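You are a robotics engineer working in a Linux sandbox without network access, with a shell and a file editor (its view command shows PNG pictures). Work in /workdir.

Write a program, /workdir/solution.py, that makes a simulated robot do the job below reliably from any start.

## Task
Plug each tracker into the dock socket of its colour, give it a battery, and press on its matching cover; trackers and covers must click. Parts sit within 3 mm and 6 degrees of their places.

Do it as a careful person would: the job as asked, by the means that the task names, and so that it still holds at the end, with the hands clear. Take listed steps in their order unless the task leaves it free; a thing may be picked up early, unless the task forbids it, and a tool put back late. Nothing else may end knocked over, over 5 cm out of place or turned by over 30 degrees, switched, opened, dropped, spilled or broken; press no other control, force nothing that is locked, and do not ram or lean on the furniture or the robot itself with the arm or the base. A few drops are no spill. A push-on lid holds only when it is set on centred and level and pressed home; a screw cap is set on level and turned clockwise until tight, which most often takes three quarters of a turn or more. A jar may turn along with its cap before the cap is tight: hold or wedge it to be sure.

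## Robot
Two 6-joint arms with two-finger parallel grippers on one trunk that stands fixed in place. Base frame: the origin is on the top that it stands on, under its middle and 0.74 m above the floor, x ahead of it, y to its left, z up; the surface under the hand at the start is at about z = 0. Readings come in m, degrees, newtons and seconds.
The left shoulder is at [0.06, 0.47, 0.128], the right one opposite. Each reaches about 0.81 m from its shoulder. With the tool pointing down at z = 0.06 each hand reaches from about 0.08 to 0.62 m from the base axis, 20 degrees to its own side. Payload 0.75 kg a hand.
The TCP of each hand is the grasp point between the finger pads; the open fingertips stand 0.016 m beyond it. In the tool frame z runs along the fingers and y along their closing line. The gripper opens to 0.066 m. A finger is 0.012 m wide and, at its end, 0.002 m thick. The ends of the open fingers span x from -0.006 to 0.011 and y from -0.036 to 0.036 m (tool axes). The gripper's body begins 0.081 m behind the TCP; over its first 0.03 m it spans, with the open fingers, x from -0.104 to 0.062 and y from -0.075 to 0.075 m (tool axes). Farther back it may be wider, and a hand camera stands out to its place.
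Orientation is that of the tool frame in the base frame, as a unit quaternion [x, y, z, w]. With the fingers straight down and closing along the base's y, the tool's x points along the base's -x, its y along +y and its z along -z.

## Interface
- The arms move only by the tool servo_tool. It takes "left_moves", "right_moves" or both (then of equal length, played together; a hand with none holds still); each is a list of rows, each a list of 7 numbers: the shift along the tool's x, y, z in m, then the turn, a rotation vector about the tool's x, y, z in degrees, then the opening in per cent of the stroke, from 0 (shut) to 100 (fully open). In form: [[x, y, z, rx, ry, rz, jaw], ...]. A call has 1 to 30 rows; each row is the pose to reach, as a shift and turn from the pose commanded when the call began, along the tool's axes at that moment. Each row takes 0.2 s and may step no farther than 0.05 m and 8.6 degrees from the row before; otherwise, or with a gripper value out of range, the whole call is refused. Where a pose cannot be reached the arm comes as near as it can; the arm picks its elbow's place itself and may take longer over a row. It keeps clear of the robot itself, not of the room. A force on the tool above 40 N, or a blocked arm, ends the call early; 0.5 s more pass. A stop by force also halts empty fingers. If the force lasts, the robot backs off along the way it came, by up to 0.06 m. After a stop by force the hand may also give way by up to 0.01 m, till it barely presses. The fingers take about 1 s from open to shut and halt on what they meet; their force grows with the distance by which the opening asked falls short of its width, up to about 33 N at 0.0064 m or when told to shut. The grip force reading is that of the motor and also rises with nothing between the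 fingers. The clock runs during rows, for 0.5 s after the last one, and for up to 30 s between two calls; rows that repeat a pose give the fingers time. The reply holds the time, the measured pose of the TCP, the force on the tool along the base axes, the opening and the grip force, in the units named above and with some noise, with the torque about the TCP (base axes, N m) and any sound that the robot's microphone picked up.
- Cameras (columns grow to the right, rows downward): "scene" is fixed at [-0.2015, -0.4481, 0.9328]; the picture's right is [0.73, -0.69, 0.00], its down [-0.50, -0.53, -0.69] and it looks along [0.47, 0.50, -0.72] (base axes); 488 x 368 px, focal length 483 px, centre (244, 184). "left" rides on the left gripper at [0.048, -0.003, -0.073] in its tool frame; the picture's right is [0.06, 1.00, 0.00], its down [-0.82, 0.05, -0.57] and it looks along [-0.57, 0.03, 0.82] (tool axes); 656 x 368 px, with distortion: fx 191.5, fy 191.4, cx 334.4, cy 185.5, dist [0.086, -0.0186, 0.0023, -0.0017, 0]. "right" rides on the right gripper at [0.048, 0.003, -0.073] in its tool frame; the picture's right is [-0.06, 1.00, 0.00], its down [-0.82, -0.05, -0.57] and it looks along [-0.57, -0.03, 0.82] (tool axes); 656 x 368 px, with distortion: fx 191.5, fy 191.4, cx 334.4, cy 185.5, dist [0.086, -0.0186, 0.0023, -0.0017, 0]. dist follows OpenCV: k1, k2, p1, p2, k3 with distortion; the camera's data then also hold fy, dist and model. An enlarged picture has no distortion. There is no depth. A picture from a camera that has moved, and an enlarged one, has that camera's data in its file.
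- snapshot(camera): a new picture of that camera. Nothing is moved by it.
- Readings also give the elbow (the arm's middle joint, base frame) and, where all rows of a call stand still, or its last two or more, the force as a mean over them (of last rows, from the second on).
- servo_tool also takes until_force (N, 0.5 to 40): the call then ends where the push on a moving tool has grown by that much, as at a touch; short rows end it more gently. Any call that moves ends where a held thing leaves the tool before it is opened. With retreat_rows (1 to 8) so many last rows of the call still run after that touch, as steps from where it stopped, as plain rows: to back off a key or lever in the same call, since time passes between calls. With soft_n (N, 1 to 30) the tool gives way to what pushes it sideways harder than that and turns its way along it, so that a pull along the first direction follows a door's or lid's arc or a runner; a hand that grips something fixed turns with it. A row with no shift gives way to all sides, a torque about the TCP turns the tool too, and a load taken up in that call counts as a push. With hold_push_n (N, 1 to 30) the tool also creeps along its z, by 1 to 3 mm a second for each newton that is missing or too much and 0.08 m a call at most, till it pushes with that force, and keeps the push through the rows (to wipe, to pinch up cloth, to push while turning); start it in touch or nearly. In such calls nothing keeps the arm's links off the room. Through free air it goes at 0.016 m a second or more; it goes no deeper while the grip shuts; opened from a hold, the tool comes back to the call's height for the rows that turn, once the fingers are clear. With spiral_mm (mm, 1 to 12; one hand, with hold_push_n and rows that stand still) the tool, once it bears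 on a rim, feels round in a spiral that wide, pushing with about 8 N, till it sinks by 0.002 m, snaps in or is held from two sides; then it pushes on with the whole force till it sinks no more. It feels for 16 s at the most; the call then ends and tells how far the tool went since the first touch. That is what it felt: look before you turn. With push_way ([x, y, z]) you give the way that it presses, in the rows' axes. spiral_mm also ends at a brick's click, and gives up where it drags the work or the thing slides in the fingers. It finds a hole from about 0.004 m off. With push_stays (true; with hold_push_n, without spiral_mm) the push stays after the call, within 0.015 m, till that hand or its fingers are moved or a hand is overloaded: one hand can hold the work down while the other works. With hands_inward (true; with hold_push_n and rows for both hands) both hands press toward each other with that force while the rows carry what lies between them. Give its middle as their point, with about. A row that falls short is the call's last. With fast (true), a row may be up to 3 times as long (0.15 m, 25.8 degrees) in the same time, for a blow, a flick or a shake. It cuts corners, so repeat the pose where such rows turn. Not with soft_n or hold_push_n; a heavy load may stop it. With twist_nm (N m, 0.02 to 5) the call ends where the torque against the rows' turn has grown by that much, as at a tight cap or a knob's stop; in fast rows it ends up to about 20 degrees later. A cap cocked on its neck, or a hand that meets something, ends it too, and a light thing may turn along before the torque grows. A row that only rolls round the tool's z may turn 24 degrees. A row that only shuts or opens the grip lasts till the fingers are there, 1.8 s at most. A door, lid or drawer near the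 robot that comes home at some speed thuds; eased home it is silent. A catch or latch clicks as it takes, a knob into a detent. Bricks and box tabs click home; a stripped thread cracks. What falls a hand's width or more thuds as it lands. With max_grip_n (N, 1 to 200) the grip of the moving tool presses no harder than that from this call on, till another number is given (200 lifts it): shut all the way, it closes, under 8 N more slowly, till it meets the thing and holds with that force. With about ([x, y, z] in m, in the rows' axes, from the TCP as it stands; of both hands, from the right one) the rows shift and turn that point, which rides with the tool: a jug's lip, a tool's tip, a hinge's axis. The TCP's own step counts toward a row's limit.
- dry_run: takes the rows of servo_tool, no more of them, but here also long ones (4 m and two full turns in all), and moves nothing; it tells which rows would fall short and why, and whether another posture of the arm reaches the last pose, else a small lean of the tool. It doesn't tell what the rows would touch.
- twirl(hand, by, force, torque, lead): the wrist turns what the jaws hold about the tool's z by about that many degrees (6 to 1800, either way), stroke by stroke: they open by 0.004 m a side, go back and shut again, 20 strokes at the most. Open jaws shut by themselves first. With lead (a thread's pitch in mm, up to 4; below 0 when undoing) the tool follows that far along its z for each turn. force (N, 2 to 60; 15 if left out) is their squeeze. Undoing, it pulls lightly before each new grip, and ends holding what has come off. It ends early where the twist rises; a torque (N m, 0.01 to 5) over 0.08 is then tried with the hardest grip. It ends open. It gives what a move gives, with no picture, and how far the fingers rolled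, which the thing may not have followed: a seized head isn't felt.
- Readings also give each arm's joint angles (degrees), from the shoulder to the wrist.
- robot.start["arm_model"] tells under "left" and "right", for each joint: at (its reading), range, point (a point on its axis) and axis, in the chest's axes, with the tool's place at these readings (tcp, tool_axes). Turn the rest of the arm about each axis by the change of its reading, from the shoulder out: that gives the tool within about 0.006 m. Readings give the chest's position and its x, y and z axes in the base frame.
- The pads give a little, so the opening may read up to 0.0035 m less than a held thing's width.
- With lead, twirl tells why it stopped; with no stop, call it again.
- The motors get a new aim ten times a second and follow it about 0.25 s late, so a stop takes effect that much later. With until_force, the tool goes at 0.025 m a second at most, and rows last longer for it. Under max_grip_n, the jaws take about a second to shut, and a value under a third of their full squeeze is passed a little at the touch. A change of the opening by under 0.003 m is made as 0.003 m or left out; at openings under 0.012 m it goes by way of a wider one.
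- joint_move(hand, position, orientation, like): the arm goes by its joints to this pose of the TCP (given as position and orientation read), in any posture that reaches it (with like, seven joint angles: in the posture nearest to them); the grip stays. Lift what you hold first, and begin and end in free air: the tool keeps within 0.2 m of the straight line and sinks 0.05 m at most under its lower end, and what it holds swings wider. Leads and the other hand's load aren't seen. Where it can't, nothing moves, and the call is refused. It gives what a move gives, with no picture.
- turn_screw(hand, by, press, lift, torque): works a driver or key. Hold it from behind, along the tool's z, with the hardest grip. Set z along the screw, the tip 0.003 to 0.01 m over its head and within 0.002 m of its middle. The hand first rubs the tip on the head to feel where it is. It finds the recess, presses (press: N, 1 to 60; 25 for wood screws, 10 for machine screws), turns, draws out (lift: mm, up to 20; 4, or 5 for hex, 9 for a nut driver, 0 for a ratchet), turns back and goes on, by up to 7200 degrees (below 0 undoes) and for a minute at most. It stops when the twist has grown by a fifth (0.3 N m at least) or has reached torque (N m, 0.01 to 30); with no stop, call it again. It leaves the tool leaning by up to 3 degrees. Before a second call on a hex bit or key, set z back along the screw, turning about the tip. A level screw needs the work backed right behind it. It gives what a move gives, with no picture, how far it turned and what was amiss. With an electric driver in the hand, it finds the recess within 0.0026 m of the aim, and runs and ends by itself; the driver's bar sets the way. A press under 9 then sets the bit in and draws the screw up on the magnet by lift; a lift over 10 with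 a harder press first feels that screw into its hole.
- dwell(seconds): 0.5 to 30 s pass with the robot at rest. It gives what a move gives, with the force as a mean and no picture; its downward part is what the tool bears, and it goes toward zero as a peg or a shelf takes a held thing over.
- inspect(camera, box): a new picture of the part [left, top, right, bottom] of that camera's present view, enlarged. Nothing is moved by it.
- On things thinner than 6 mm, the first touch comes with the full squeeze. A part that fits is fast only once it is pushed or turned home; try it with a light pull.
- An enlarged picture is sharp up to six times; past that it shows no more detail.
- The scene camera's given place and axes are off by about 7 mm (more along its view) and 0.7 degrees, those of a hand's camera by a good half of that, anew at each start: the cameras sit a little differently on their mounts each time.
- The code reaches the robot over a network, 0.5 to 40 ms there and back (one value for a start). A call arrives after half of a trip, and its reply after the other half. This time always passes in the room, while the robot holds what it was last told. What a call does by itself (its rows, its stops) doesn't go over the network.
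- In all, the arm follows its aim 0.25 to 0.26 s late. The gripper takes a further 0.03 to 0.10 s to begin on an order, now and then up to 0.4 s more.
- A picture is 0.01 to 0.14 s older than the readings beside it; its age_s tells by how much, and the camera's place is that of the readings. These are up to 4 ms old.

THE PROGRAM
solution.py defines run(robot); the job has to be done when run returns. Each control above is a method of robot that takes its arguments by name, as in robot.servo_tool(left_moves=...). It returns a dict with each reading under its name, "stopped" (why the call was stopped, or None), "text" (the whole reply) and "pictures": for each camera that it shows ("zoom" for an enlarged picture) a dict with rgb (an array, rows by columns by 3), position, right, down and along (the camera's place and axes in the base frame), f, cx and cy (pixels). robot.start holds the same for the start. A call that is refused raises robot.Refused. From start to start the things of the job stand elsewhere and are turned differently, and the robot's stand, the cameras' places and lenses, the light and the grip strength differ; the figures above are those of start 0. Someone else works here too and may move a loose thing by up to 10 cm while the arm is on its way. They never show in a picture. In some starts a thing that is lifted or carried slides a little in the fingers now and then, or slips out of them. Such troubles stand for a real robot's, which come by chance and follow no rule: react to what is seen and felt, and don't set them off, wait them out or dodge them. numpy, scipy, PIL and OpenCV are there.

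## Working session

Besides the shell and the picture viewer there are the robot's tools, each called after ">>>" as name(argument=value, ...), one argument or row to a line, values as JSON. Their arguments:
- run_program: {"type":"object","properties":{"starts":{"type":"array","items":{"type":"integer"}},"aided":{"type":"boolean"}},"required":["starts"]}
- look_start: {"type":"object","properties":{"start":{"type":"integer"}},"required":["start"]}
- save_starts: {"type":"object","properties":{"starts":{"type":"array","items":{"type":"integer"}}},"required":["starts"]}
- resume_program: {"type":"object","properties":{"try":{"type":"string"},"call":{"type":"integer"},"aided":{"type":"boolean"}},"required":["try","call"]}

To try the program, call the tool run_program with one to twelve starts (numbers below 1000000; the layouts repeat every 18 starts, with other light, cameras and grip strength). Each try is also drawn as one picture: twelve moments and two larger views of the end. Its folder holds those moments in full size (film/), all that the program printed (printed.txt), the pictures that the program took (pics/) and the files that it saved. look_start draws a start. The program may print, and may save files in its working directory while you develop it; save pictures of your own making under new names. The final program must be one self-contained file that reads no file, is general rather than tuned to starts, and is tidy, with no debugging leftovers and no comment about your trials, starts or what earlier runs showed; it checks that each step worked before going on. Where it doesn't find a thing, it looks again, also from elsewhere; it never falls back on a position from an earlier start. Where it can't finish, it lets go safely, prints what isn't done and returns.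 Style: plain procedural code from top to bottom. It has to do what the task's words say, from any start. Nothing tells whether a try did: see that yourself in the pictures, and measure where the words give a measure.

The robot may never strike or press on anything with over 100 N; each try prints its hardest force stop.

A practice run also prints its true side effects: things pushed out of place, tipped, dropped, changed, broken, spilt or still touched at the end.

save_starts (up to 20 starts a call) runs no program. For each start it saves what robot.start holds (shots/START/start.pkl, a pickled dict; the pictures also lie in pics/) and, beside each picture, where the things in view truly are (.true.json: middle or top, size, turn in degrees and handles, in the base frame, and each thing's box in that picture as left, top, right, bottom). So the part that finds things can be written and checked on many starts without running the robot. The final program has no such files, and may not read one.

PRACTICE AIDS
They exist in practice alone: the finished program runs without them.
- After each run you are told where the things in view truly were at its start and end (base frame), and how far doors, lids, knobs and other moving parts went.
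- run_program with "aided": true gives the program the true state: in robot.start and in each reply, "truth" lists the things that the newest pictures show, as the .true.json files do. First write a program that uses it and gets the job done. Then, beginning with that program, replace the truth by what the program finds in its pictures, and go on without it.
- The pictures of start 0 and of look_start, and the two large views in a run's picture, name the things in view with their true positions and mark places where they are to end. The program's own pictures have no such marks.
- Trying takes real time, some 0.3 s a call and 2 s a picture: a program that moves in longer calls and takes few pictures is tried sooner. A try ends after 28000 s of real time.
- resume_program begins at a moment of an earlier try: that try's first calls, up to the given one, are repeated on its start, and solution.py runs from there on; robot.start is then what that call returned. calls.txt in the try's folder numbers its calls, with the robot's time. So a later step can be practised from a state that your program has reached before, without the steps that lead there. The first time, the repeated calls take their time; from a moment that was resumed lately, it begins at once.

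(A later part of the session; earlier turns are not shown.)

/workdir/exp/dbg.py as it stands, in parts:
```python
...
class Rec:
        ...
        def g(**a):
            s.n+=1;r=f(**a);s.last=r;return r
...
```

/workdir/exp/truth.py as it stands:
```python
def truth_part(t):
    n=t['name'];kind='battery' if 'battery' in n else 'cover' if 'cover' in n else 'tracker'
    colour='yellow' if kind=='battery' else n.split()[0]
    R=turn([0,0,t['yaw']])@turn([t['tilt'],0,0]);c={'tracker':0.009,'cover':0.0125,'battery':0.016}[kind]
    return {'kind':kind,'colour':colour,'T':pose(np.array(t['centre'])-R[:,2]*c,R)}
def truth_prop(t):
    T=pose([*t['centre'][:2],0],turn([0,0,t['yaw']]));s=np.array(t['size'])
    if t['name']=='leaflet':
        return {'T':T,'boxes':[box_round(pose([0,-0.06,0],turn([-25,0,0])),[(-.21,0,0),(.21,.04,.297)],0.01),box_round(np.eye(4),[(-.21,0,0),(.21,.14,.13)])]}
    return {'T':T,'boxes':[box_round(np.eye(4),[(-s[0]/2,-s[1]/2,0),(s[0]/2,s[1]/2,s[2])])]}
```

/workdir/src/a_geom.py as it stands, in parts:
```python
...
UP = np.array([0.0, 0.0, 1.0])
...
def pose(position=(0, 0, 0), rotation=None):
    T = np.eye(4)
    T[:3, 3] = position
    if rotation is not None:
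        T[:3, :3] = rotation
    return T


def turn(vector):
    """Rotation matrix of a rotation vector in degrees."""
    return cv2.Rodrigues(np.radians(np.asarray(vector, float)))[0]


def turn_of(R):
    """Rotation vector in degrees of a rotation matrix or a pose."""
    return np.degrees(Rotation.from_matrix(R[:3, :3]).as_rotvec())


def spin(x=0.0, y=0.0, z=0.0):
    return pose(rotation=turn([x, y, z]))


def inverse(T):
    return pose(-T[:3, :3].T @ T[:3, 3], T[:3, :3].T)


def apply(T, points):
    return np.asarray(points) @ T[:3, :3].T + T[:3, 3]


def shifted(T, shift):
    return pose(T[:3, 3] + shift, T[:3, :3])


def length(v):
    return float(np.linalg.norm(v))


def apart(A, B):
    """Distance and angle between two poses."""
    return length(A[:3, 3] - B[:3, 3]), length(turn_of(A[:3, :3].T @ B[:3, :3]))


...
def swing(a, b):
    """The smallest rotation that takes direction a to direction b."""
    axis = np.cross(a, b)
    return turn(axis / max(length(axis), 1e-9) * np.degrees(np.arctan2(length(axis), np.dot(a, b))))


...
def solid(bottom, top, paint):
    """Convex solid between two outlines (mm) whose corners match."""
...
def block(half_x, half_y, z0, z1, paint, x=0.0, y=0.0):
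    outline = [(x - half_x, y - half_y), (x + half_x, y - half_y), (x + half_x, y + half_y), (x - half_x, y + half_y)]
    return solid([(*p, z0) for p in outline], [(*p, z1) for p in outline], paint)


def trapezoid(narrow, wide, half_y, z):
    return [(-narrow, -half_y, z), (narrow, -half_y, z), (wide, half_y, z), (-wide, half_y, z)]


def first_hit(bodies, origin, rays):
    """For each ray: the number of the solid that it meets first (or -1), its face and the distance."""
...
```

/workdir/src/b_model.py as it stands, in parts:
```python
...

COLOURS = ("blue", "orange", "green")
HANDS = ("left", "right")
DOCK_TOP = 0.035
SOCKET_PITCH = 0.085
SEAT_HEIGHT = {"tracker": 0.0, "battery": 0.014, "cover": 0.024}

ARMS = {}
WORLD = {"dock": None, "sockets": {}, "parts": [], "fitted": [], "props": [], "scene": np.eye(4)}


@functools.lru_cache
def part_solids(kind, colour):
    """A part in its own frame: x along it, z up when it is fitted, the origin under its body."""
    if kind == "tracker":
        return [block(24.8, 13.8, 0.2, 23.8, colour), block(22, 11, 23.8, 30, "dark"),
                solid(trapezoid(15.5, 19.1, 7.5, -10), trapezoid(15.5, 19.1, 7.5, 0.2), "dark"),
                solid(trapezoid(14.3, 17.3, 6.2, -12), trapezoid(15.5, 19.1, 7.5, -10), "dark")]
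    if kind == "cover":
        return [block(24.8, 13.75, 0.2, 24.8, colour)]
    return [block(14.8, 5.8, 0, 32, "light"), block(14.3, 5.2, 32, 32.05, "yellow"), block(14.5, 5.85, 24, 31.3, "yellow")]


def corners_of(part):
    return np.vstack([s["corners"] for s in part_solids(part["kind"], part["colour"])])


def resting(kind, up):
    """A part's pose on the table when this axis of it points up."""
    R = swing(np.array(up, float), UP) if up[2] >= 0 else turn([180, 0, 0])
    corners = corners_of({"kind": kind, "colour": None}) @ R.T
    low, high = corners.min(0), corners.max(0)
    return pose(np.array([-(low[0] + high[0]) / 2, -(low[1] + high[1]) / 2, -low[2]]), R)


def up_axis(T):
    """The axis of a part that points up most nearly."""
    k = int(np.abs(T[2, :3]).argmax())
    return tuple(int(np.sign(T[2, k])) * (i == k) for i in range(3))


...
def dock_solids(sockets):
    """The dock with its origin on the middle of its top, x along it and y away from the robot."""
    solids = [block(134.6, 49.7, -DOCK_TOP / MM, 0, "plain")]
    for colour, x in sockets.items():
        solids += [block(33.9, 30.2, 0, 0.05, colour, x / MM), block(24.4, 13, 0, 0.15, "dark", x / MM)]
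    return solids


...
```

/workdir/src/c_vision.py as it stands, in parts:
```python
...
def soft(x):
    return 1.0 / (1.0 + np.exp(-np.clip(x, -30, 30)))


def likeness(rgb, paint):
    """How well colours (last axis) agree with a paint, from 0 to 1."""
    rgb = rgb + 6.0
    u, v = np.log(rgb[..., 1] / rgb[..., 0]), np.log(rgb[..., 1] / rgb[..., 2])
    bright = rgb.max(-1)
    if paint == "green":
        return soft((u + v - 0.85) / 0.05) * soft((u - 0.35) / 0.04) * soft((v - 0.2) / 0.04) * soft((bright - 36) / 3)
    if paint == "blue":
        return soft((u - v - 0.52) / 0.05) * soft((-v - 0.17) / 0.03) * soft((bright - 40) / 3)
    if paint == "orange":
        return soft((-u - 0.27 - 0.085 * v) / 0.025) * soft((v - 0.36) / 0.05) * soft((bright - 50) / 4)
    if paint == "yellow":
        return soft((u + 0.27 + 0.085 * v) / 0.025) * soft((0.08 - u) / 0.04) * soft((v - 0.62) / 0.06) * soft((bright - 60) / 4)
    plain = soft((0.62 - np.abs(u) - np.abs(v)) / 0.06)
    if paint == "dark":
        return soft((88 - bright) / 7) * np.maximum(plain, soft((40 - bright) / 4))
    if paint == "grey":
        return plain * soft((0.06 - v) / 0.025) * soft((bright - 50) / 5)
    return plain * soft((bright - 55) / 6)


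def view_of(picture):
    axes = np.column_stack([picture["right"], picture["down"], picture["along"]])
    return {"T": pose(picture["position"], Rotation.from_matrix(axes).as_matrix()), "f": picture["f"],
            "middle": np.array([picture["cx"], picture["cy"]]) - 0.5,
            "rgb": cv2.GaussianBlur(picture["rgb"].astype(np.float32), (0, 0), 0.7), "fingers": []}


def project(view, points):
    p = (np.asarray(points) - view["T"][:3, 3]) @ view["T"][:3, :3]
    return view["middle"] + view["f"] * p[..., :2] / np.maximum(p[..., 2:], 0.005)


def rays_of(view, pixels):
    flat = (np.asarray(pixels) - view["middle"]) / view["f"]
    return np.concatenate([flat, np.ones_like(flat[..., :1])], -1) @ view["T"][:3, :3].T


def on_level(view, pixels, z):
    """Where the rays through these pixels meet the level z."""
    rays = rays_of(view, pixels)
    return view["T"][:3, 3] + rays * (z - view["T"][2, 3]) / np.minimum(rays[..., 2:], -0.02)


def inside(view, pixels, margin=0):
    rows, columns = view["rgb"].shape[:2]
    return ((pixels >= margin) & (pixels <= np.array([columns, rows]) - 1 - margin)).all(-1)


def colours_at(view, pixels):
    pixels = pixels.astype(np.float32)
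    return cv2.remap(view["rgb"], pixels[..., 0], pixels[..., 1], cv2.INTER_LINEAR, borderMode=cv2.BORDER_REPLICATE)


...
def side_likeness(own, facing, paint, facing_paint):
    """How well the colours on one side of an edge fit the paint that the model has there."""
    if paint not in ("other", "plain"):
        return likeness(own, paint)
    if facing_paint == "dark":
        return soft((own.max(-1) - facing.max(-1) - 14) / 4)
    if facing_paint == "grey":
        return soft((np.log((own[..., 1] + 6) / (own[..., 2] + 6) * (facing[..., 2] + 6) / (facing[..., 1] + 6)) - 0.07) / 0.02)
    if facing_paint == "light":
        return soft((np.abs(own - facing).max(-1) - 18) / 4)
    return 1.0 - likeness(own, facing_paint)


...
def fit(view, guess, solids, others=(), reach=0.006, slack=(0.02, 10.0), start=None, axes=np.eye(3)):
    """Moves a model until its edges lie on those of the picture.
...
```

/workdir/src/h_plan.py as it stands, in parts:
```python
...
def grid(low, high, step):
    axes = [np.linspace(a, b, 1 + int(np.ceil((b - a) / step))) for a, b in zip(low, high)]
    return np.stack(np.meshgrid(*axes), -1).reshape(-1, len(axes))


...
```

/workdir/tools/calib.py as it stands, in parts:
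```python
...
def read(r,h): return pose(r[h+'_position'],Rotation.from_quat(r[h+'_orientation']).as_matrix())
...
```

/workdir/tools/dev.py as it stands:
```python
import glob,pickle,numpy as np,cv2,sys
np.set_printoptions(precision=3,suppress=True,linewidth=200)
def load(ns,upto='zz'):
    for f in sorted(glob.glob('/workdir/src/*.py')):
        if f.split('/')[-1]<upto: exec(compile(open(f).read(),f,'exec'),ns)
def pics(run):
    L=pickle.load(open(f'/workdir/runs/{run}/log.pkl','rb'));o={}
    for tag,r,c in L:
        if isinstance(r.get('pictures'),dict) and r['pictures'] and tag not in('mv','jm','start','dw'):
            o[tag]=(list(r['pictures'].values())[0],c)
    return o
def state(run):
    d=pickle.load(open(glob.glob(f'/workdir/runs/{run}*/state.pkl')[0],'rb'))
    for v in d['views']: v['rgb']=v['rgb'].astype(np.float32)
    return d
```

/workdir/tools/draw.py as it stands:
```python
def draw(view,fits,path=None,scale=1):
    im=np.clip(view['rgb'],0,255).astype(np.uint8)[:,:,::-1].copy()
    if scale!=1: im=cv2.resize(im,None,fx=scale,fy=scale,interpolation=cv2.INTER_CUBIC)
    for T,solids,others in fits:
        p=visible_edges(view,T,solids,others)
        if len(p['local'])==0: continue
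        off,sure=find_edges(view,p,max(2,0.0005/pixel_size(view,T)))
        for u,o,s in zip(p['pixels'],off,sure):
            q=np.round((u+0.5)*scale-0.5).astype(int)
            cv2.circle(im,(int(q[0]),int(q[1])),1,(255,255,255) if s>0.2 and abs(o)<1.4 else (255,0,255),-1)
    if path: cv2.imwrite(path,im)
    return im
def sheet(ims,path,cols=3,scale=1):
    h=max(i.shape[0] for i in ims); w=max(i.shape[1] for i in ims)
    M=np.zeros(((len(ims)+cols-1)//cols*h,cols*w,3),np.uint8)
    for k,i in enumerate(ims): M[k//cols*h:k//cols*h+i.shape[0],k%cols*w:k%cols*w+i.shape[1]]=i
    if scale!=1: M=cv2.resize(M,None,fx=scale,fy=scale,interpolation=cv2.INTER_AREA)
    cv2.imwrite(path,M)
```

View /workdir/view/a.png

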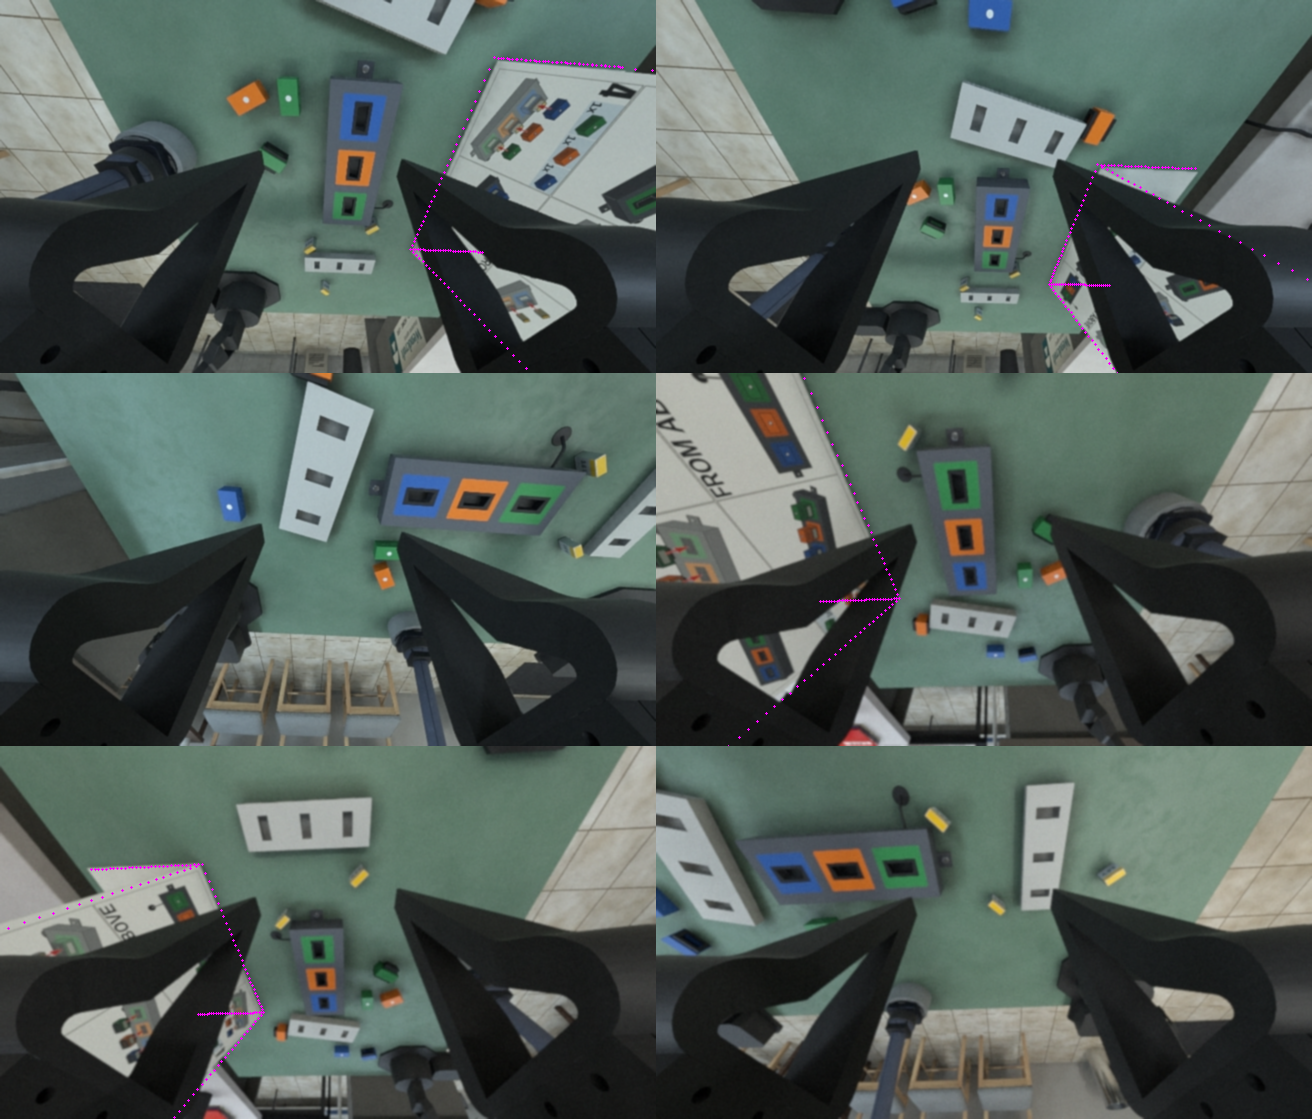

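```bash
cd /workdir && cat > /tmp/c.py <<'E'
exec(open('/workdir/tools/dev.py').read());load(globals());exec(open('/workdir/tools/draw.py').read());exec(open('/workdir/exp/truth.py').read())
def uv(c): c=c+6;return np.stack([np.log(c[...,1]/c[...,0]),np.log(c[...,1]/c[...,2]),c.max(-1)/100],-1)
for r in ('016_start22','016_start27','017_start19','017_start20','017_start28','017_start35'):
  d=state(r);ARMS.update(d['ARMS']);WORLD.update(d['WORLD'])
  for h in HANDS:
    o={'table':[],'hold':[],'leaf':[],'dock':[],'fing':[]}
    for v in [v for v in d['views'] if v['tag']=='wide' and v['hand']==h]:
        px=grid((2,2),(650,360),6);rays=rays_of(v,px)
        B=[(WORLD['dock'],dock_solids(WORLD['sockets']))];names=['dock']+['x']*6
        for t in WORLD['truth']:
            T=pose([*t['centre'][:2],0],turn([0,0,t['yaw']]));s=np.array(t['size'])*500
            if 'holder' in t['name']: B.append((T,[block(s[0],s[1],0,2*s[2],'light')]));names.append('hold')
            if t['name']=='leaflet': B.append((T,[solid([(-210,-96,0),(-210,96,0),(-210,38,265)],[(210,-96,0),(210,96,0),(210,38,265)],'light')]));names.append('leaf')
        B+=v['fingers'];names+=['fing']*4+['table']
        w=np.array(names)[first_hit(B,v['T'][:3,3],rays)[0]];g=on_level(v,px,0);ok=(g[:,0]>0.03)&(g[:,0]<.68)&(abs(g[:,1])<.55)
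        c=uv(colours_at(v,px[None])[0])
        for k in o: o[k].append(c[(w==k)&(ok|(k!='table'))])
    print(r[-2:],h[0],' '.join(f"{k} {np.median(np.vstack(o[k]),0).round(2)}" for k in ('table','hold','leaf','dock')),'tab20/80',*np.percentile(np.vstack(o['table']),[20,85],axis=0).round(2))
E
python3 /tmp/c.py | sed 's/  */ /g'
```

```text
22 l table [0.18 0.14 1.12] hold [0.01 0.03 1.66] leaf [-0.02 0.06 1.87] dock [ 0.04 -0.04 0.91] tab20/80 [0.16 0.12 0.95] [0.2 0.16 1.25]
22 r table [0.17 0.16 1.42] hold [-0.01 0.05 1.96] leaf [-0.03 0.07 2.21] dock [ 0.03 -0.02 1.04] tab20/80 [0.15 0.14 1.25] [0.18 0.17 1.51]
27 l table [0.13 0.12 1.68] hold [-0.04 0.03 2.48] leaf [-0. 0.02 2.58] dock [-0.01 -0.04 1.31] tab20/80 [0.1 0.1 1.39] [0.15 0.15 1.83]
27 r table [0.16 0.12 1.36] hold [-0.01 0.02 1.89] leaf [-0.03 0.02 2.22] dock [ 0.03 -0.07 1.08] tab20/80 [0.14 0.09 1.14] [0.18 0.13 1.54]
19 l table [0.17 0.17 1.14] hold [-0.01 0.06 1.63] leaf [-0.02 0.08 1.66] dock [ 0.02 -0.01 0.84] tab20/80 [0.13 0.15 0.92] [0.19 0.18 1.23]
19 r table [0.17 0.17 1.17] hold [-0. 0.07 1.72] leaf [-0.01 0.08 2.02] dock [ 0.04 -0.01 0.93] tab20/80 [0.15 0.14 0.98] [0.19 0.19 1.29]
20 l table [0.17 0.17 1.29] hold [-0.01 0.06 1.93] leaf [-0.02 0.07 2.43] dock [ 0.02 -0.01 1. ] tab20/80 [0.14 0.15 1.07] [0.2 0.19 1.53]
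20 r table [0.18 0.16 1.3 ] hold [-0. 0.06 1.66] leaf [-0.03 0.08 2.26] dock [ 0.03 -0.01 1. ] tab20/80 [0.15 0.13 1.01] [0.2 0.18 1.6 ]
28 l table [0.27 0.09 1.3 ] hold [ 0.09 -0.02 1.91] leaf [0.06 0.02 1.79] dock [ 0.12 -0.08 1.11] tab20/80 [0.22 0.06 1.11] [0.29 0.1 1.46]
28 r table [0.22 0.12 1.23] hold [0.03 0.02 1.77] leaf [0.01 0.04 1.74] dock [ 0.09 -0.07 0.98] tab20/80 [0.19 0.08 1.05] [0.23 0.14 1.36]
35 l table [0.17 0.15 1.16] hold [-0.01 0.05 1.73] leaf [-0.06 0.1 2.03] dock [ 0.02 -0.01 0.9 ] tab20/80 [0.14 0.12 0.95] [0.2 0.16 1.31]
35 r table [0.19 0.14 1.18] hold [0.02 0.04 1.75] leaf [-0.03 0.1 2.06] dock [ 0.06 -0.03 0.99] tab20/80 [0.16 0.12 0.98] [0.21 0.16 1.31]
```

```bash
cd /workdir && python3 - <<'E'
import cv2,glob
im=cv2.imread('runs/012_start0/film.png');print(im.shape)
exec(open('/workdir/tools/dev.py').read());load(globals());exec(open('/workdir/tools/draw.py').read())
d=state('012');V=d['views'];print(' '.join(f"{i}:{v['tag'][0]}" for i,v in enumerate(V)))
D=d['WORLD']['dock']
for i,v in enumerate(V):
    if i>32:
        c=apply(inverse(D@pose([-.085,0,0])),v['T'][:3,3])
        if c[1]<-0.03 and length(c)<0.2: print(i,c.round(3),end=' ')
E
```

```text
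(1000, 1280, 3)
0:s 1:d 2:d 3:d 4:d 5:d 6:d 7:d 8:d 9:d 10:d 11:d 12:d 13:r 14:r 15:r 16:h 17:h 18:h 19:h 20:r 21:r 22:r 23:r 24:r 25:h 26:h 27:h 28:h 29:h 30:h 31:h 32:h 33:r 34:r 35:r 36:r 37:r 38:h 39:h 40:h 41:h 42:r 43:r 44:r 45:r 46:r 47:h 48:h 49:h 50:h 51:r 52:r 53:r 54:r 55:r 56:h 57:h 58:h 59:h 60:r 61:r 62:r 63:r 64:r 65:h 66:h 67:h 68:h 69:r 70:r 71:r 72:r 73:r 74:h 75:h 76:h 77:h 78:h 79:h 80:r 81:r 82:r 83:r 84:r 85:h 86:h 87:h 88:h 89:h 90:h 91:h 92:h 93:r 94:r
76 [ 0.006 -0.04   0.158] 77 [ 0.006 -0.04   0.146] 78 [ 0.006 -0.037  0.138] 79 [ 0.006 -0.032  0.13 ] 80 [ 0.006 -0.033  0.121] 81 [ 0.004 -0.034  0.17 ] 
```

```bash
cd /workdir && python3 - <<'E'
p='src/b_model.py';s=open(p).read()
a=s.index('COLOURS = ');b=s.index('def corners_of')
s=s[:a]+'''COLOURS = ("blue", "orange", "green")
HANDS = ("left", "right")
DOCK_TOP = 0.035
SOCKET_PITCH = 0.085
SEAT_HEIGHT = {"tracker": -0.0004, "battery": 0.013, "cover": 0.0236}

ARMS = {}
WORLD = {"dock": None, "sockets": {}, "parts": [], "fitted": [], "props": [], "tint": {}}


@functools.lru_cache
def part_solids(kind, colour):
    """A part in its own frame: x along it, z up when it is fitted, the origin under its body."""
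    if kind == "tracker":
        return [block(24.8, 13.8, 0.2, 23.8, colour), block(22, 11, 23.8, 30, "dark"),
                solid(trapezoid(15.5, 19.1, 7.5, -10), trapezoid(15.5, 19.1, 7.5, 0.2), "dark"),
                solid(trapezoid(14.3, 17.3, 6.2, -12), trapezoid(15.5, 19.1, 7.5, -10), "dark"),
                block(15.6, 6.7, 30, 30.05, "hidden"), block(18, 0.05, 5, 19, "light", y=-13.8)]
    if kind == "cover":
        dot = [(4.7 * np.cos(a), 4.7 * np.sin(a)) for a in np.arange(8) * np.pi / 4]
        return [block(24.8, 13.75, 0.2, 24.8, colour), solid([(*p, 24.8) for p in dot], [(*p, 24.85) for p in dot], "light")]
    return [block(14.8, 5.8, 0, 32, "light"), block(14.3, 5.2, 32, 32.05, "yellow"), block(14.5, 5.85, 24, 31.3, "yellow")]


def solids_of(part):
    return part_solids(part["kind"], part["colour"])


def prop_solids():
    """The leaflet on its stand and the two holders, each with its origin under its middle."""
    wedge = [(-96, 0), (96, 0), (38, 265)]
    return [[solid([(-210, *p) for p in wedge], [(210, *p) for p in wedge], "grey")],
            [block(42.5, 100, 0, 22, "grey")], [block(30, 90, 0, 20, "grey")]]


'''+s[b:]
s=s.replace('for s in part_solids(part["kind"], part["colour"])])','for s in solids_of(part)])')
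open(p,'w').write(s)

p='src/c_vision.py';s=open(p).read()
a=s.index('    plain = soft((0.62');b=s.index('def view_of')
s=s[:a]+'''    neutral = soft((0.3 - np.abs(u - v)) / 0.04)
    if paint == "table":
        return neutral * soft((u + v - 0.17) / 0.025) * soft((0.7 - u - v) / 0.05)
    if paint == "plain":
        return neutral * soft((0.17 - np.abs(u + v)) / 0.025)
    if paint == "grey":
        return neutral * soft((0.17 - np.abs(u + v)) / 0.025) * soft((bright - 95) / 8)
    pale = soft((0.62 - np.abs(u) - np.abs(v)) / 0.06)
    if paint == "dark":
        return soft((88 - bright) / 7) * np.maximum(pale, soft((40 - bright) / 4))
    return pale * soft((bright - 55) / 6)


'''+s[b:]
s=s.replace('''def view_of(picture):
''','''def view_of(picture, tint=1.0):
''').replace('cv2.GaussianBlur(picture["rgb"].astype(np.float32), (0, 0), 0.7), "fingers": []}','cv2.GaussianBlur((picture["rgb"] * tint).astype(np.float32), (0, 0), 0.7), "fingers": []}')
s=s.replace('''        return soft((np.log((own[..., 1] + 6) / (own[..., 2] + 6) * (facing[..., 2] + 6) / (facing[..., 1] + 6)) - 0.07) / 0.02)
''','''        return likeness(own, "table")
''')
open(p,'w').write(s)
E
cat > src/g_find.py <<'E'


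# ---------------------------------------------------------------- finding things

def bodies(without=None):
    """Everything that is known to lie on the table, as poses and solids."""
    found = [(WORLD["dock"], dock_solids(WORLD["sockets"]))] + [(prop["T"], prop["solids"]) for prop in WORLD["props"]]
    return found + [(part["T"], solids_of(part)) for part in WORLD["parts"] + WORLD["fitted"] if part is not without]


def expected(view, things, rays):
    """The paints that these things show along the rays, and how far away they are."""
    things = list(things) + view["fingers"]
    which, _, depth = first_hit(things, view["T"][:3, 3], rays)
    return np.array([s["paint"] for _, solids in things for s in solids] + ["table"])[which], depth


def on_table(points):
    return (points[..., 0] > -0.02) & (points[..., 0] < 0.7) & (np.abs(points[..., 1]) < 0.6)


def measure_tint(view):
    """The gains that take a camera's colour cast out, judged by the table."""
    rgb = view["rgb"][::4, ::4].reshape(-1, 3) + 6.0
    rgb = rgb[(likeness(rgb - 6.0, "table") > 0.3) & (rgb[:, 1] > 70)]
    if len(rgb) < 500:
        return np.ones(3)
    return np.exp(np.clip(np.median(np.log(rgb[:, 1:2] / rgb), axis=0) - [0.18, 0, 0.145], -0.12, 0.12))


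def find_props(views):
    """Finds the leaflet and the holders as pale patches where no picture shows the table."""
    cell = 0.004
    xs, ys = np.arange(0.0, 0.76, cell), np.arange(-0.62, 0.62, cell)
    cells = np.stack(np.meshgrid(xs, ys, [0.0], indexing="ij"), -1)[:, :, 0]
    table, pale = np.zeros((2, len(xs), len(ys)), np.float32)
    for view in views:
        pixels, rays = project(view, cells), (cells - view["T"][:3, 3]).reshape(-1, 3)
        seen = (expected(view, bodies()[:1], rays)[0] == "table") & (-rays[:, 2] > 0.45 * np.linalg.norm(rays, axis=1))
        seen = seen.reshape(table.shape) & inside(view, pixels, 2)
        rgb = colours_at(view, pixels)
        table, pale = np.maximum(table, seen * likeness(rgb, "table")), np.maximum(pale, seen * likeness(rgb, "grey"))
    props = []
    for solids in prop_solids():
        half = solids[0]["corners"].max(0)[:2]
        span = np.arange(-int(length(half) / cell) - 5, int(length(half) / cell) + 6) * cell
        window, best = np.stack(np.meshgrid(span, span, indexing="ij"), -1), (0.7, None)
        for yaw in range(-180, 0, 3):
            beyond = (np.abs(window @ turn([0, 0, yaw])[:2, :2]) - half).max(-1)
            body, ring = (beyond < 0).astype(np.float32), ((beyond > 0) & (beyond < 0.02)).astype(np.float32)
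            score = cv2.filter2D(pale * (1 - table) - 2 * table, -1, body / body.sum(), borderType=cv2.BORDER_CONSTANT)
            score += cv2.filter2D(table, -1, ring / ring.sum(), borderType=cv2.BORDER_CONSTANT)
            if score.max() > best[0]:
                best = score.max(), pose(cells.reshape(-1, 3)[score.argmax()], turn([0, 0, yaw]))
        if best[1] is not None:
            slack = ((0.01, 0.01, 0.0002), (0.05, 0.05, 3.0))
            fits = [fit(view, best[1], solids, bodies()[:1], 0.01, slack) for view in views]
            T, agree, count = max(fits, key=lambda f: f[1] ** 2 * f[2])
            props.append({"T": T if agree > 0.4 else best[1], "solids": solids, "score": (best[0], agree, count)})
            pale[(np.abs(apply(inverse(best[1]), cells)[..., :2]) < half + 0.01).all(-1)] = 0
    return props


def strangers(view):
    """Places and colours of coloured patches that nothing known explains."""
    found, eye = [], view["T"][:3, 3]
    for colour in COLOURS + ("yellow",):
        pixels = np.argwhere(likeness(view["rgb"], colour) > 0.5)[:, ::-1]
        ground = on_level(view, pixels, 0.02)
        pixels, ground = pixels[on_table(ground)], ground[on_table(ground)]
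        for shift in np.array([(0, 0, 0), (1, 0, 1), (-1, 0, 1), (0, 1, -1), (0, -1, -1)]) * 0.004:
            fresh = ~np.isin(expected(view, bodies(), ground + shift - eye)[0], (colour, "hidden"))
            for prop in WORLD["props"]:
                if prop["solids"][0]["corners"][:, 2].max() > 0.1:
                    fresh &= first_hit([(prop["T"], prop["solids"])], eye, ground + shift - eye)[0] < 0
            pixels, ground = pixels[fresh], ground[fresh]
        mask = np.zeros(view["rgb"].shape[:2], np.uint8)
        mask[pixels[:, 1], pixels[:, 0]] = 1
        count, _, stats, middles = cv2.connectedComponentsWithStats(mask)
        for area, middle in zip(stats[1:, cv2.CC_STAT_AREA], middles[1:]):
            ray = rays_of(view, middle)
            depth = min(first_hit(bodies()[:1 + len(WORLD["props"])], eye, ray[None])[2][0], -eye[2] / ray[2])
            if area > 6 and area * (depth / view["f"]) ** 2 > (0.006 if colour == "yellow" else 0.011) ** 2:
                found.append((eye + ray * (depth + 0.02 / ray[2]), colour))
    return found


def evidence(view, point, colour, cell, without):
    """Rays round a point, and for each of a part's paints how much better it fits there than what is known."""
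    eye = view["T"][:3, 3]
    distance = length(point - eye)
    axes = swing(UP, (point - eye) / distance)
    steps = np.arange(-round(0.06 / cell), round(0.06 / cell) + 1) * cell / distance
    rays = np.stack(np.meshgrid(steps, steps, [1.0]), -1)[:, :, 0] @ axes.T
    pixels = project(view, eye + rays)
    rgb = colours_at(view, pixels)
    paints, depth = (x.reshape(rays.shape[:2]) for x in expected(view, bodies(without), rays.reshape(-1, 3)))
    seen = inside(view, pixels) & (depth > distance - 0.012)
    table = likeness(rgb, "table")
    shows = {colour: likeness(rgb, colour), "dark": likeness(rgb, "dark") * (1 - table * soft((rgb.max(-1) - 45) / 4)),
             "light": likeness(rgb, "light") * (1 - table) * soft((rgb.max(-1) - 75) / 6)}
    known = 1 - np.maximum.reduce(list(shows.values()))
    for paint in set(paints.ravel()) - {"table", "hidden"}:
        known = np.where(paints == paint, likeness(rgb, "plain" if paint == "grey" else paint), known)
    return {"eye": eye, "rays": rays, "axes": axes * distance, "seen": seen, "shows": shows,
            "gains": {paint: ((shown - known) * seen).astype(np.float32) for paint, shown in shows.items()}}


def drawn(T, solids, eye, rays):
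    which = first_hit([(T, solids)], eye, rays.reshape(-1, 3))[0]
    return np.array([s["paint"] for s in solids] + [""])[which].reshape(rays.shape[:2])


def judge(T, solids, found):
    """How much of the picture a part explains, which share of it is in sight, and which share of that looks right."""
    paints = drawn(T, solids, found["eye"], found["rays"])
    masks = {paint: paints == paint for paint in found["gains"]}
    whole = sum(masks.values()) > 0
    right = sum(found["shows"][paint][mask & found["seen"]].sum() for paint, mask in masks.items())
    visible = max((whole & found["seen"]).sum(), 1)
    return sum(found["gains"][paint][mask].sum() for paint, mask in masks.items()), visible / max(whole.sum(), 1), right / visible


def ground_under(point):
    return max(point[2] + 0.1 - first_hit(bodies()[:1 + len(WORLD["props"])], point + UP * 0.1, -UP[None])[2][0], 0.0)


def recognise(view, point, colour, known=None):
    """The part that best explains the picture round a point, out of all the ways in which it can rest, or None.

    If it is thought to be a known part, that keeps its pose unless another is clearly better.
    """
    coarse, fine = (evidence(view, point, colour, cell, known) for cell in (0.002, 0.001))
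    rays, level, guesses = coarse["rays"][12:-12, 12:-12], ground_under(point), []
    for kind in ("battery",) if colour == "yellow" else ("tracker", "cover"):
        ups = [(0, 0, 1), (0, 0, -1), (0, 1, 0), (1, 0, 0)] + [(0, -1, 0), (-1, 0, 0)] * (kind == "tracker")
        for up in ups:
            lying, matches = resting(kind, up), []
            middle = apply(lying, corners_of({"kind": kind, "colour": None}))[:, 2].max() / 2 + level
            ray = point - coarse["eye"]
            place = (coarse["eye"] + ray * (middle - coarse["eye"][2]) / ray[2]) * [1, 1, 0] + UP * level
            for yaw in range(0, 180 if kind != "tracker" and up[2] else 360, 15):
                T = pose(place, turn([0, 0, yaw])) @ lying
                paints = drawn(T, part_solids(kind, colour), coarse["eye"], rays)
                score = sum(cv2.matchTemplate(gain, (paints == paint).astype(np.float32), cv2.TM_CCORR)
                            for paint, gain in coarse["gains"].items())
                row, column = np.unravel_index(score.argmax(), score.shape)
                ray = coarse["rays"][row + len(rays) // 2, column + len(rays) // 2]
                moved = coarse["eye"] + ray * (middle - coarse["eye"][2]) / ray[2] - place
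                matches.append((score.max(), kind, shifted(T, moved * [1, 1, 0])))
            guesses += sorted(matches, key=lambda m: -m[0])[:2]
    guesses = [(1.0, kind, T) for _, kind, T in sorted(guesses, key=lambda g: -g[0])[:6]]
    if known is not None:
        guesses += [(1.08, known["kind"], known["T"])]
    best = None
    for favour, kind, T in guesses:
        solids = part_solids(kind, colour)
        T, agree, _ = fit(view, T, solids, bodies(known), 0.005, ((0.02, 0.02, 0.0015), (0.5, 0.5, 15.0)))
        gain, visible, right = judge(T, solids, fine)
        if known is not None and kind == known["kind"] and apart(T, known["T"])[1] < 30:
            favour = 1.08
        if best is None or gain * favour * (1 + 0.1 * agree) > best["merit"]:
            best = {"kind": kind, "colour": colour, "T": T, "up": up_axis(T), "merit": gain * favour * (1 + 0.1 * agree),
                    "looks": (gain, visible, right, agree)}
    return best
E
cat > /tmp/f.py <<'E'
exec(open('/workdir/tools/dev.py').read());load(globals());exec(open('/workdir/tools/draw.py').read());exec(open('/workdir/exp/truth.py').read())
import time
for r in ('017_start19','017_start20','017_start28','017_start35'):
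  d=state(r);ARMS.update(d['ARMS']);WORLD.update(d['WORLD']);WORLD['parts']=[]
  for h in HANDS:
    g=measure_tint([v for v in d['views'] if v['tag']=='wide' and v['hand']==h][0])
    for v in d['views']:
        if v.get('hand')==h: v['rgb']=(v['rgb']*g).astype(np.float32)
  t0=time.time();W=[v for v in d['views'] if v['tag']=='wide' and v['k']<3];WORLD['props']=find_props(W);print(r,round(time.time()-t0,1))
  for p in WORLD['props']:
    t=min(WORLD['truth'],key=lambda t:length(p['T'][:2,3]-t['centre'][:2]));print('  ',t['name'],((p['T'][:2,3]-t['centre'][:2])*1000).round(1),(turn_of(p['T'])[2]-t['yaw']).round(1),np.round(p['score'],2))
  P=[truth_part(t) for t in WORLD['truth'] if 'holder' not in t['name'] and ('tracker' in t['name'] or 'battery' in t['name'])]
  t0=time.time();o=[]
  for v in W: o.append([int(1000*min(length(p['T'][:2,3]-x[:2]) for p in P if p['colour']==c)) for x,c in strangers(v)])
  print(o,round(time.time()-t0,1))
  for v in d['views']:
    if v['tag']=='zoom':
        p=v['part'];c=apply(p['T'],corners_of(p)).mean(0)*[1,1,0]+[0.004,-0.003,0.02];t0=time.time();b=recognise(v,c,p['colour'])
        ang=min(apart(b['T']@spin(z=a),p['T'])[1] for a in ((0,) if p['kind']=='tracker' else (0,180)))
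        print('  ',p['kind'][:3],p['colour'][0],b['kind']==p['kind'],((b['T'][:3,3]-p['T'][:3,3])*1000).round(),round(ang,1),np.round(b['looks'],2),round(time.time()-t0,1))
E
python3 /tmp/f.py | sed 's/  */ /g'
```

```text
017_start19 4.2
 leaflet [ 8.1 -0.1] 0.3 [ 1.39 0.85 131. ]
 tracker holder [ 7.5 -1. ] -0.3 [ 1.55 1. 184. ]
 battery holder [ 5.2 -1.6] -0.1 [ 1.42 1. 172. ]
[[4, 1, 7, 11], [4, 5, 9, 9, 10, 16], [26, 6, 11, 20, 10, 20], [8, 7, 13, 11, 32, 3], [24, 7, 18, 15, 36, 1], [24, 8, 16, 35, 35, 4, 8, 8]] 1.6
 tra b True [-15. 2. 2.] 179.7 [1788.64 1. 0.89 0.38] 2.3
 cov b True [ 8. -2. -2.] 0.4 [1637.09 0.96 0.98 0.88] 1.8
 tra o True [ 7. -1. -0.] 0.5 [1921.69 1. 0.95 0.82] 2.3
 tra b True [10. 9. 11.] 90.0 [54.23 0.03 0.98 1. ] 1.8
 cov b True [ 8. -2. -1.] 1.0 [1518.38 1. 0.98 0.89] 1.8
 cov o True [ 7. -1. 1.] 0.6 [1666.43 1. 0.99 0.9 ] 1.7
 cov g True [ 7. -1. -1.] 0.1 [1602.54 1. 0.96 0.89] 1.7
 bat y True [ 5. -0. -0.] 0.5 [92.21 1. 0.56 0.85] 1.4
 tra g True [ 6. -1. 1.] 0.8 [1881.68 1. 0.95 0.96] 1.8
 bat y True [ 4. -0. -1.] 0.9 [183.43 1. 0.69 0.83] 1.2
 bat y True [ 5. 0. -0.] 0.7 [225.97 1. 0.67 0.86] 1.3
017_start20 4.2
 leaflet [-3.8 2.5] 0.4 [ 1.44 0.86 127. ]
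 tracker holder [-5.7 -2.7] 0.5 [ 1.45 1. 124. ]
 battery holder [-5.3 0.1] -0.0 [ 1.27 1. 166. ]
[[7, 6, 10, 9, 14], [4, 13, 8, 9, 19, 16, 7], [2, 7, 9, 3, 10, 26, 26, 6], [11, 17, 11, 17, 12, 20, 8, 8], [15, 18, 14, 20, 20, 24, 5, 13, 13], [15, 18, 16, 22, 22, 25, 10, 20, 19]] 1.7
 bat y True [-6. -1. 1.] 0.4 [144.74 1. 0.6 0.78] 1.5
 bat y True [-5. -2. -1.] 1.0 [395.08 1. 0.75 0.98] 1.4
 tra o True [-6. -1. -0.] 0.1 [1732.88 1. 0.92 0.41] 1.8
 tra g True [-6. 0. -2.] 0.6 [1482.05 1. 0.84 0.61] 2.0
 tra b True [-5. -0. -1.] 0.9 [1865.95 1. 0.95 0.99] 2.0
 cov b True [-6. 0. -1.] 0.2 [1577.77 1. 0.97 0.65] 1.3
 tra o True [-6. -1. 0.] 0.3 [1836.2 1. 0.89 0.83] 1.8
 tra b True [25. -6. -0.] 58.0 [0. 0. 0. 0.] 0.9
 cov b True [-6. -2. -1.] 0.3 [1257.53 0.73 0.98 0.86] 1.6
 cov o True [-6. -1. -1.] 0.3 [1498.62 1. 0.99 0.7 ] 1.6
 cov g True [-7. -2. -3.] 0.3 [1396.51 1. 0.98 0.74] 1.6
 bat y True [-6. 1. -1.] 1.6 [449.95 0.88 0.81 0.97] 1.4
 bat y True [-5. 1. -1.] 1.1 [255.73 1. 0.58 0.79] 1.4
 bat y True [-5. 1. 1.] 0.9 [492.15 1. 0.86 1. ] 1.4
017_start28 3.8
 leaflet [ 4.7 -2.4] -0.2 [ 1.4 0.75 158. ]
 tracker holder [ 4.7 -3.7] -0.7 [ 1.69 0.93 113. ]
 battery holder [ 0.9 -0.2] -0.3 [ 1.43 0.99 124. ]
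[[28, 4, 3, 18], [27, 5, 3, 20, 24], [16, 5, 19, 13, 30], [16, 6, 16, 13, 24, 29, 6], [19, 8, 21, 15, 15, 33, 3, 7], [21, 14, 20, 20, 26, 33, 3]] 1.6
 cov o True [ 2. -1. -0.] 0.5 [1466.22 1. 0.98 0.66] 1.7
 tra g True [ 2. -3. -1.] 0.9 [468.29 0.72 0.67 0.89] 2.4
 cov g True [ 3. -2. -1.] 0.2 [1393.36 1. 0.94 0.73] 1.6
 cov b True [ 4. -2. -0.] 0.6 [1342.51 0.96 0.97 0.7 ] 1.2
 tra o True [ 5. -3. 1.] 1.0 [1705.06 0.98 0.94 0.97] 1.5
 tra b True [ 5. -2. 0.] 0.1 [1966.62 0.95 0.97 0.98] 1.4
 cov b True [ 5. -3. -1.] 0.9 [1707.14 1. 0.99 0.9 ] 1.1
 bat y True [ 2. -2. -0.] 0.2 [195.27 1. 0.62 0.63] 1.0
 tra g True [ 2. -1. 0.] 0.6 [979.09 0.5 0.95 0.96] 1.4
 bat y True [ 2. -0. 0.] 0.6 [415.93 1. 0.79 0.83] 1.0
 bat y True [ 2. -1. -0.] 0.6 [97.35 1. 0.54 0.91] 1.2
 bat y True [ 0. -0. -0.] 0.5 [287.41 1. 0.71 0.67] 1.4
017_start35 3.8
 leaflet [ 4.6 -0.5] -0.3 [ 1.31 0.91 181. ]
 tracker holder [ 3.1 -2.2] 0.4 [ 1.46 0.96 132. ]
 battery holder [ 2.7 -1.2] 0.0 [ 1.43 1. 172. ]
[[11, 2, 10, 13, 20], [1, 10, 6, 6, 12], [16, 9, 5, 11, 14], [34, 10, 7, 11, 9, 34], [19, 14, 10, 12, 10, 33, 1, 4, 3], [20, 19, 15, 14, 26, 32, 9, 11]] 1.6
 tra b True [ 2. -1. -0.] 0.9 [1808.8 0.99 0.95 0.84] 2.1
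 cov o True [ 3. -1. -0.] 0.7 [1549.3 1. 0.97 0.81] 1.2
 cov b True [ 3. -1. -2.] 0.4 [1646.25 1. 0.98 0.89] 1.2
 cov g True [13. 6. 13.] 89.8 [1573.76 1. 0.93 0.61] 1.4
 tra o True [ 2. -1. -0.] 0.2 [2009.69 1. 0.96 0.88] 1.9
 cov b True [ 3. -3. 22.] 179.6 [673.47 0.38 0.99 0.99] 1.6
 tra g True [ 3. -1. -1.] 0.1 [1865.91 1. 0.95 0.93] 2.2
 bat y True [ 3. 1. -2.] 0.6 [250.24 1. 0.71 0.75] 1.5
 bat y True [ 1. -0. -2.] 0.8 [167.99 1. 0.65 0.81] 1.5
 bat y True [ 2. 0. -0.] 0.9 [379.27 1. 0.75 0.84] 1.5
```

```bash
cd /workdir && cat > /tmp/f2.py <<'E'
exec(open('/workdir/tools/dev.py').read());load(globals());exec(open('/workdir/tools/draw.py').read());exec(open('/workdir/exp/truth.py').read())
ims=[]
for r,idx in (('017_start19',(0,7)),('017_start35',(3,)),('017_start28',(1,10)),('017_start20',(0,))):
  d=state(r);ARMS.update(d['ARMS']);WORLD.update(d['WORLD']);WORLD['parts']=[]
  W=[v for v in d['views'] if v['tag']=='wide' and v['k']<3];WORLD['props']=find_props(W)
  Z=[v for v in d['views'] if v['tag']=='zoom']
  for i in idx:
    v=Z[i];p=v['part'];c=apply(p['T'],corners_of(p)).mean(0)*[1,1,0]+[0.004,-0.003,0.02];b=recognise(v,c,p['colour'])
    e=evidence(v,c,p['colour'],0.0005,None);px=project(v,e['eye']+e['rays']);rgb=colours_at(v,px)
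    pa=drawn(b['T'],solids_of(b),e['eye'],e['rays']);im=rgb[:,:,::-1].astype(np.uint8).copy();ed=(pa!=np.roll(pa,1,0))|(pa!=np.roll(pa,1,1));im2=im.copy();im2[ed]=(255,0,255)
    m=(np.stack(list(e['shows'].values()),-1)*255*(0.4+0.6*e['seen'][...,None])).astype(np.uint8)
    ims.append(np.vstack([im[30:-30],im2[30:-30],m[30:-30]]))
sheet(ims,'/workdir/view/a.png',6,1)
E
python3 /tmp/f2.py
```

```text
(no output)
```

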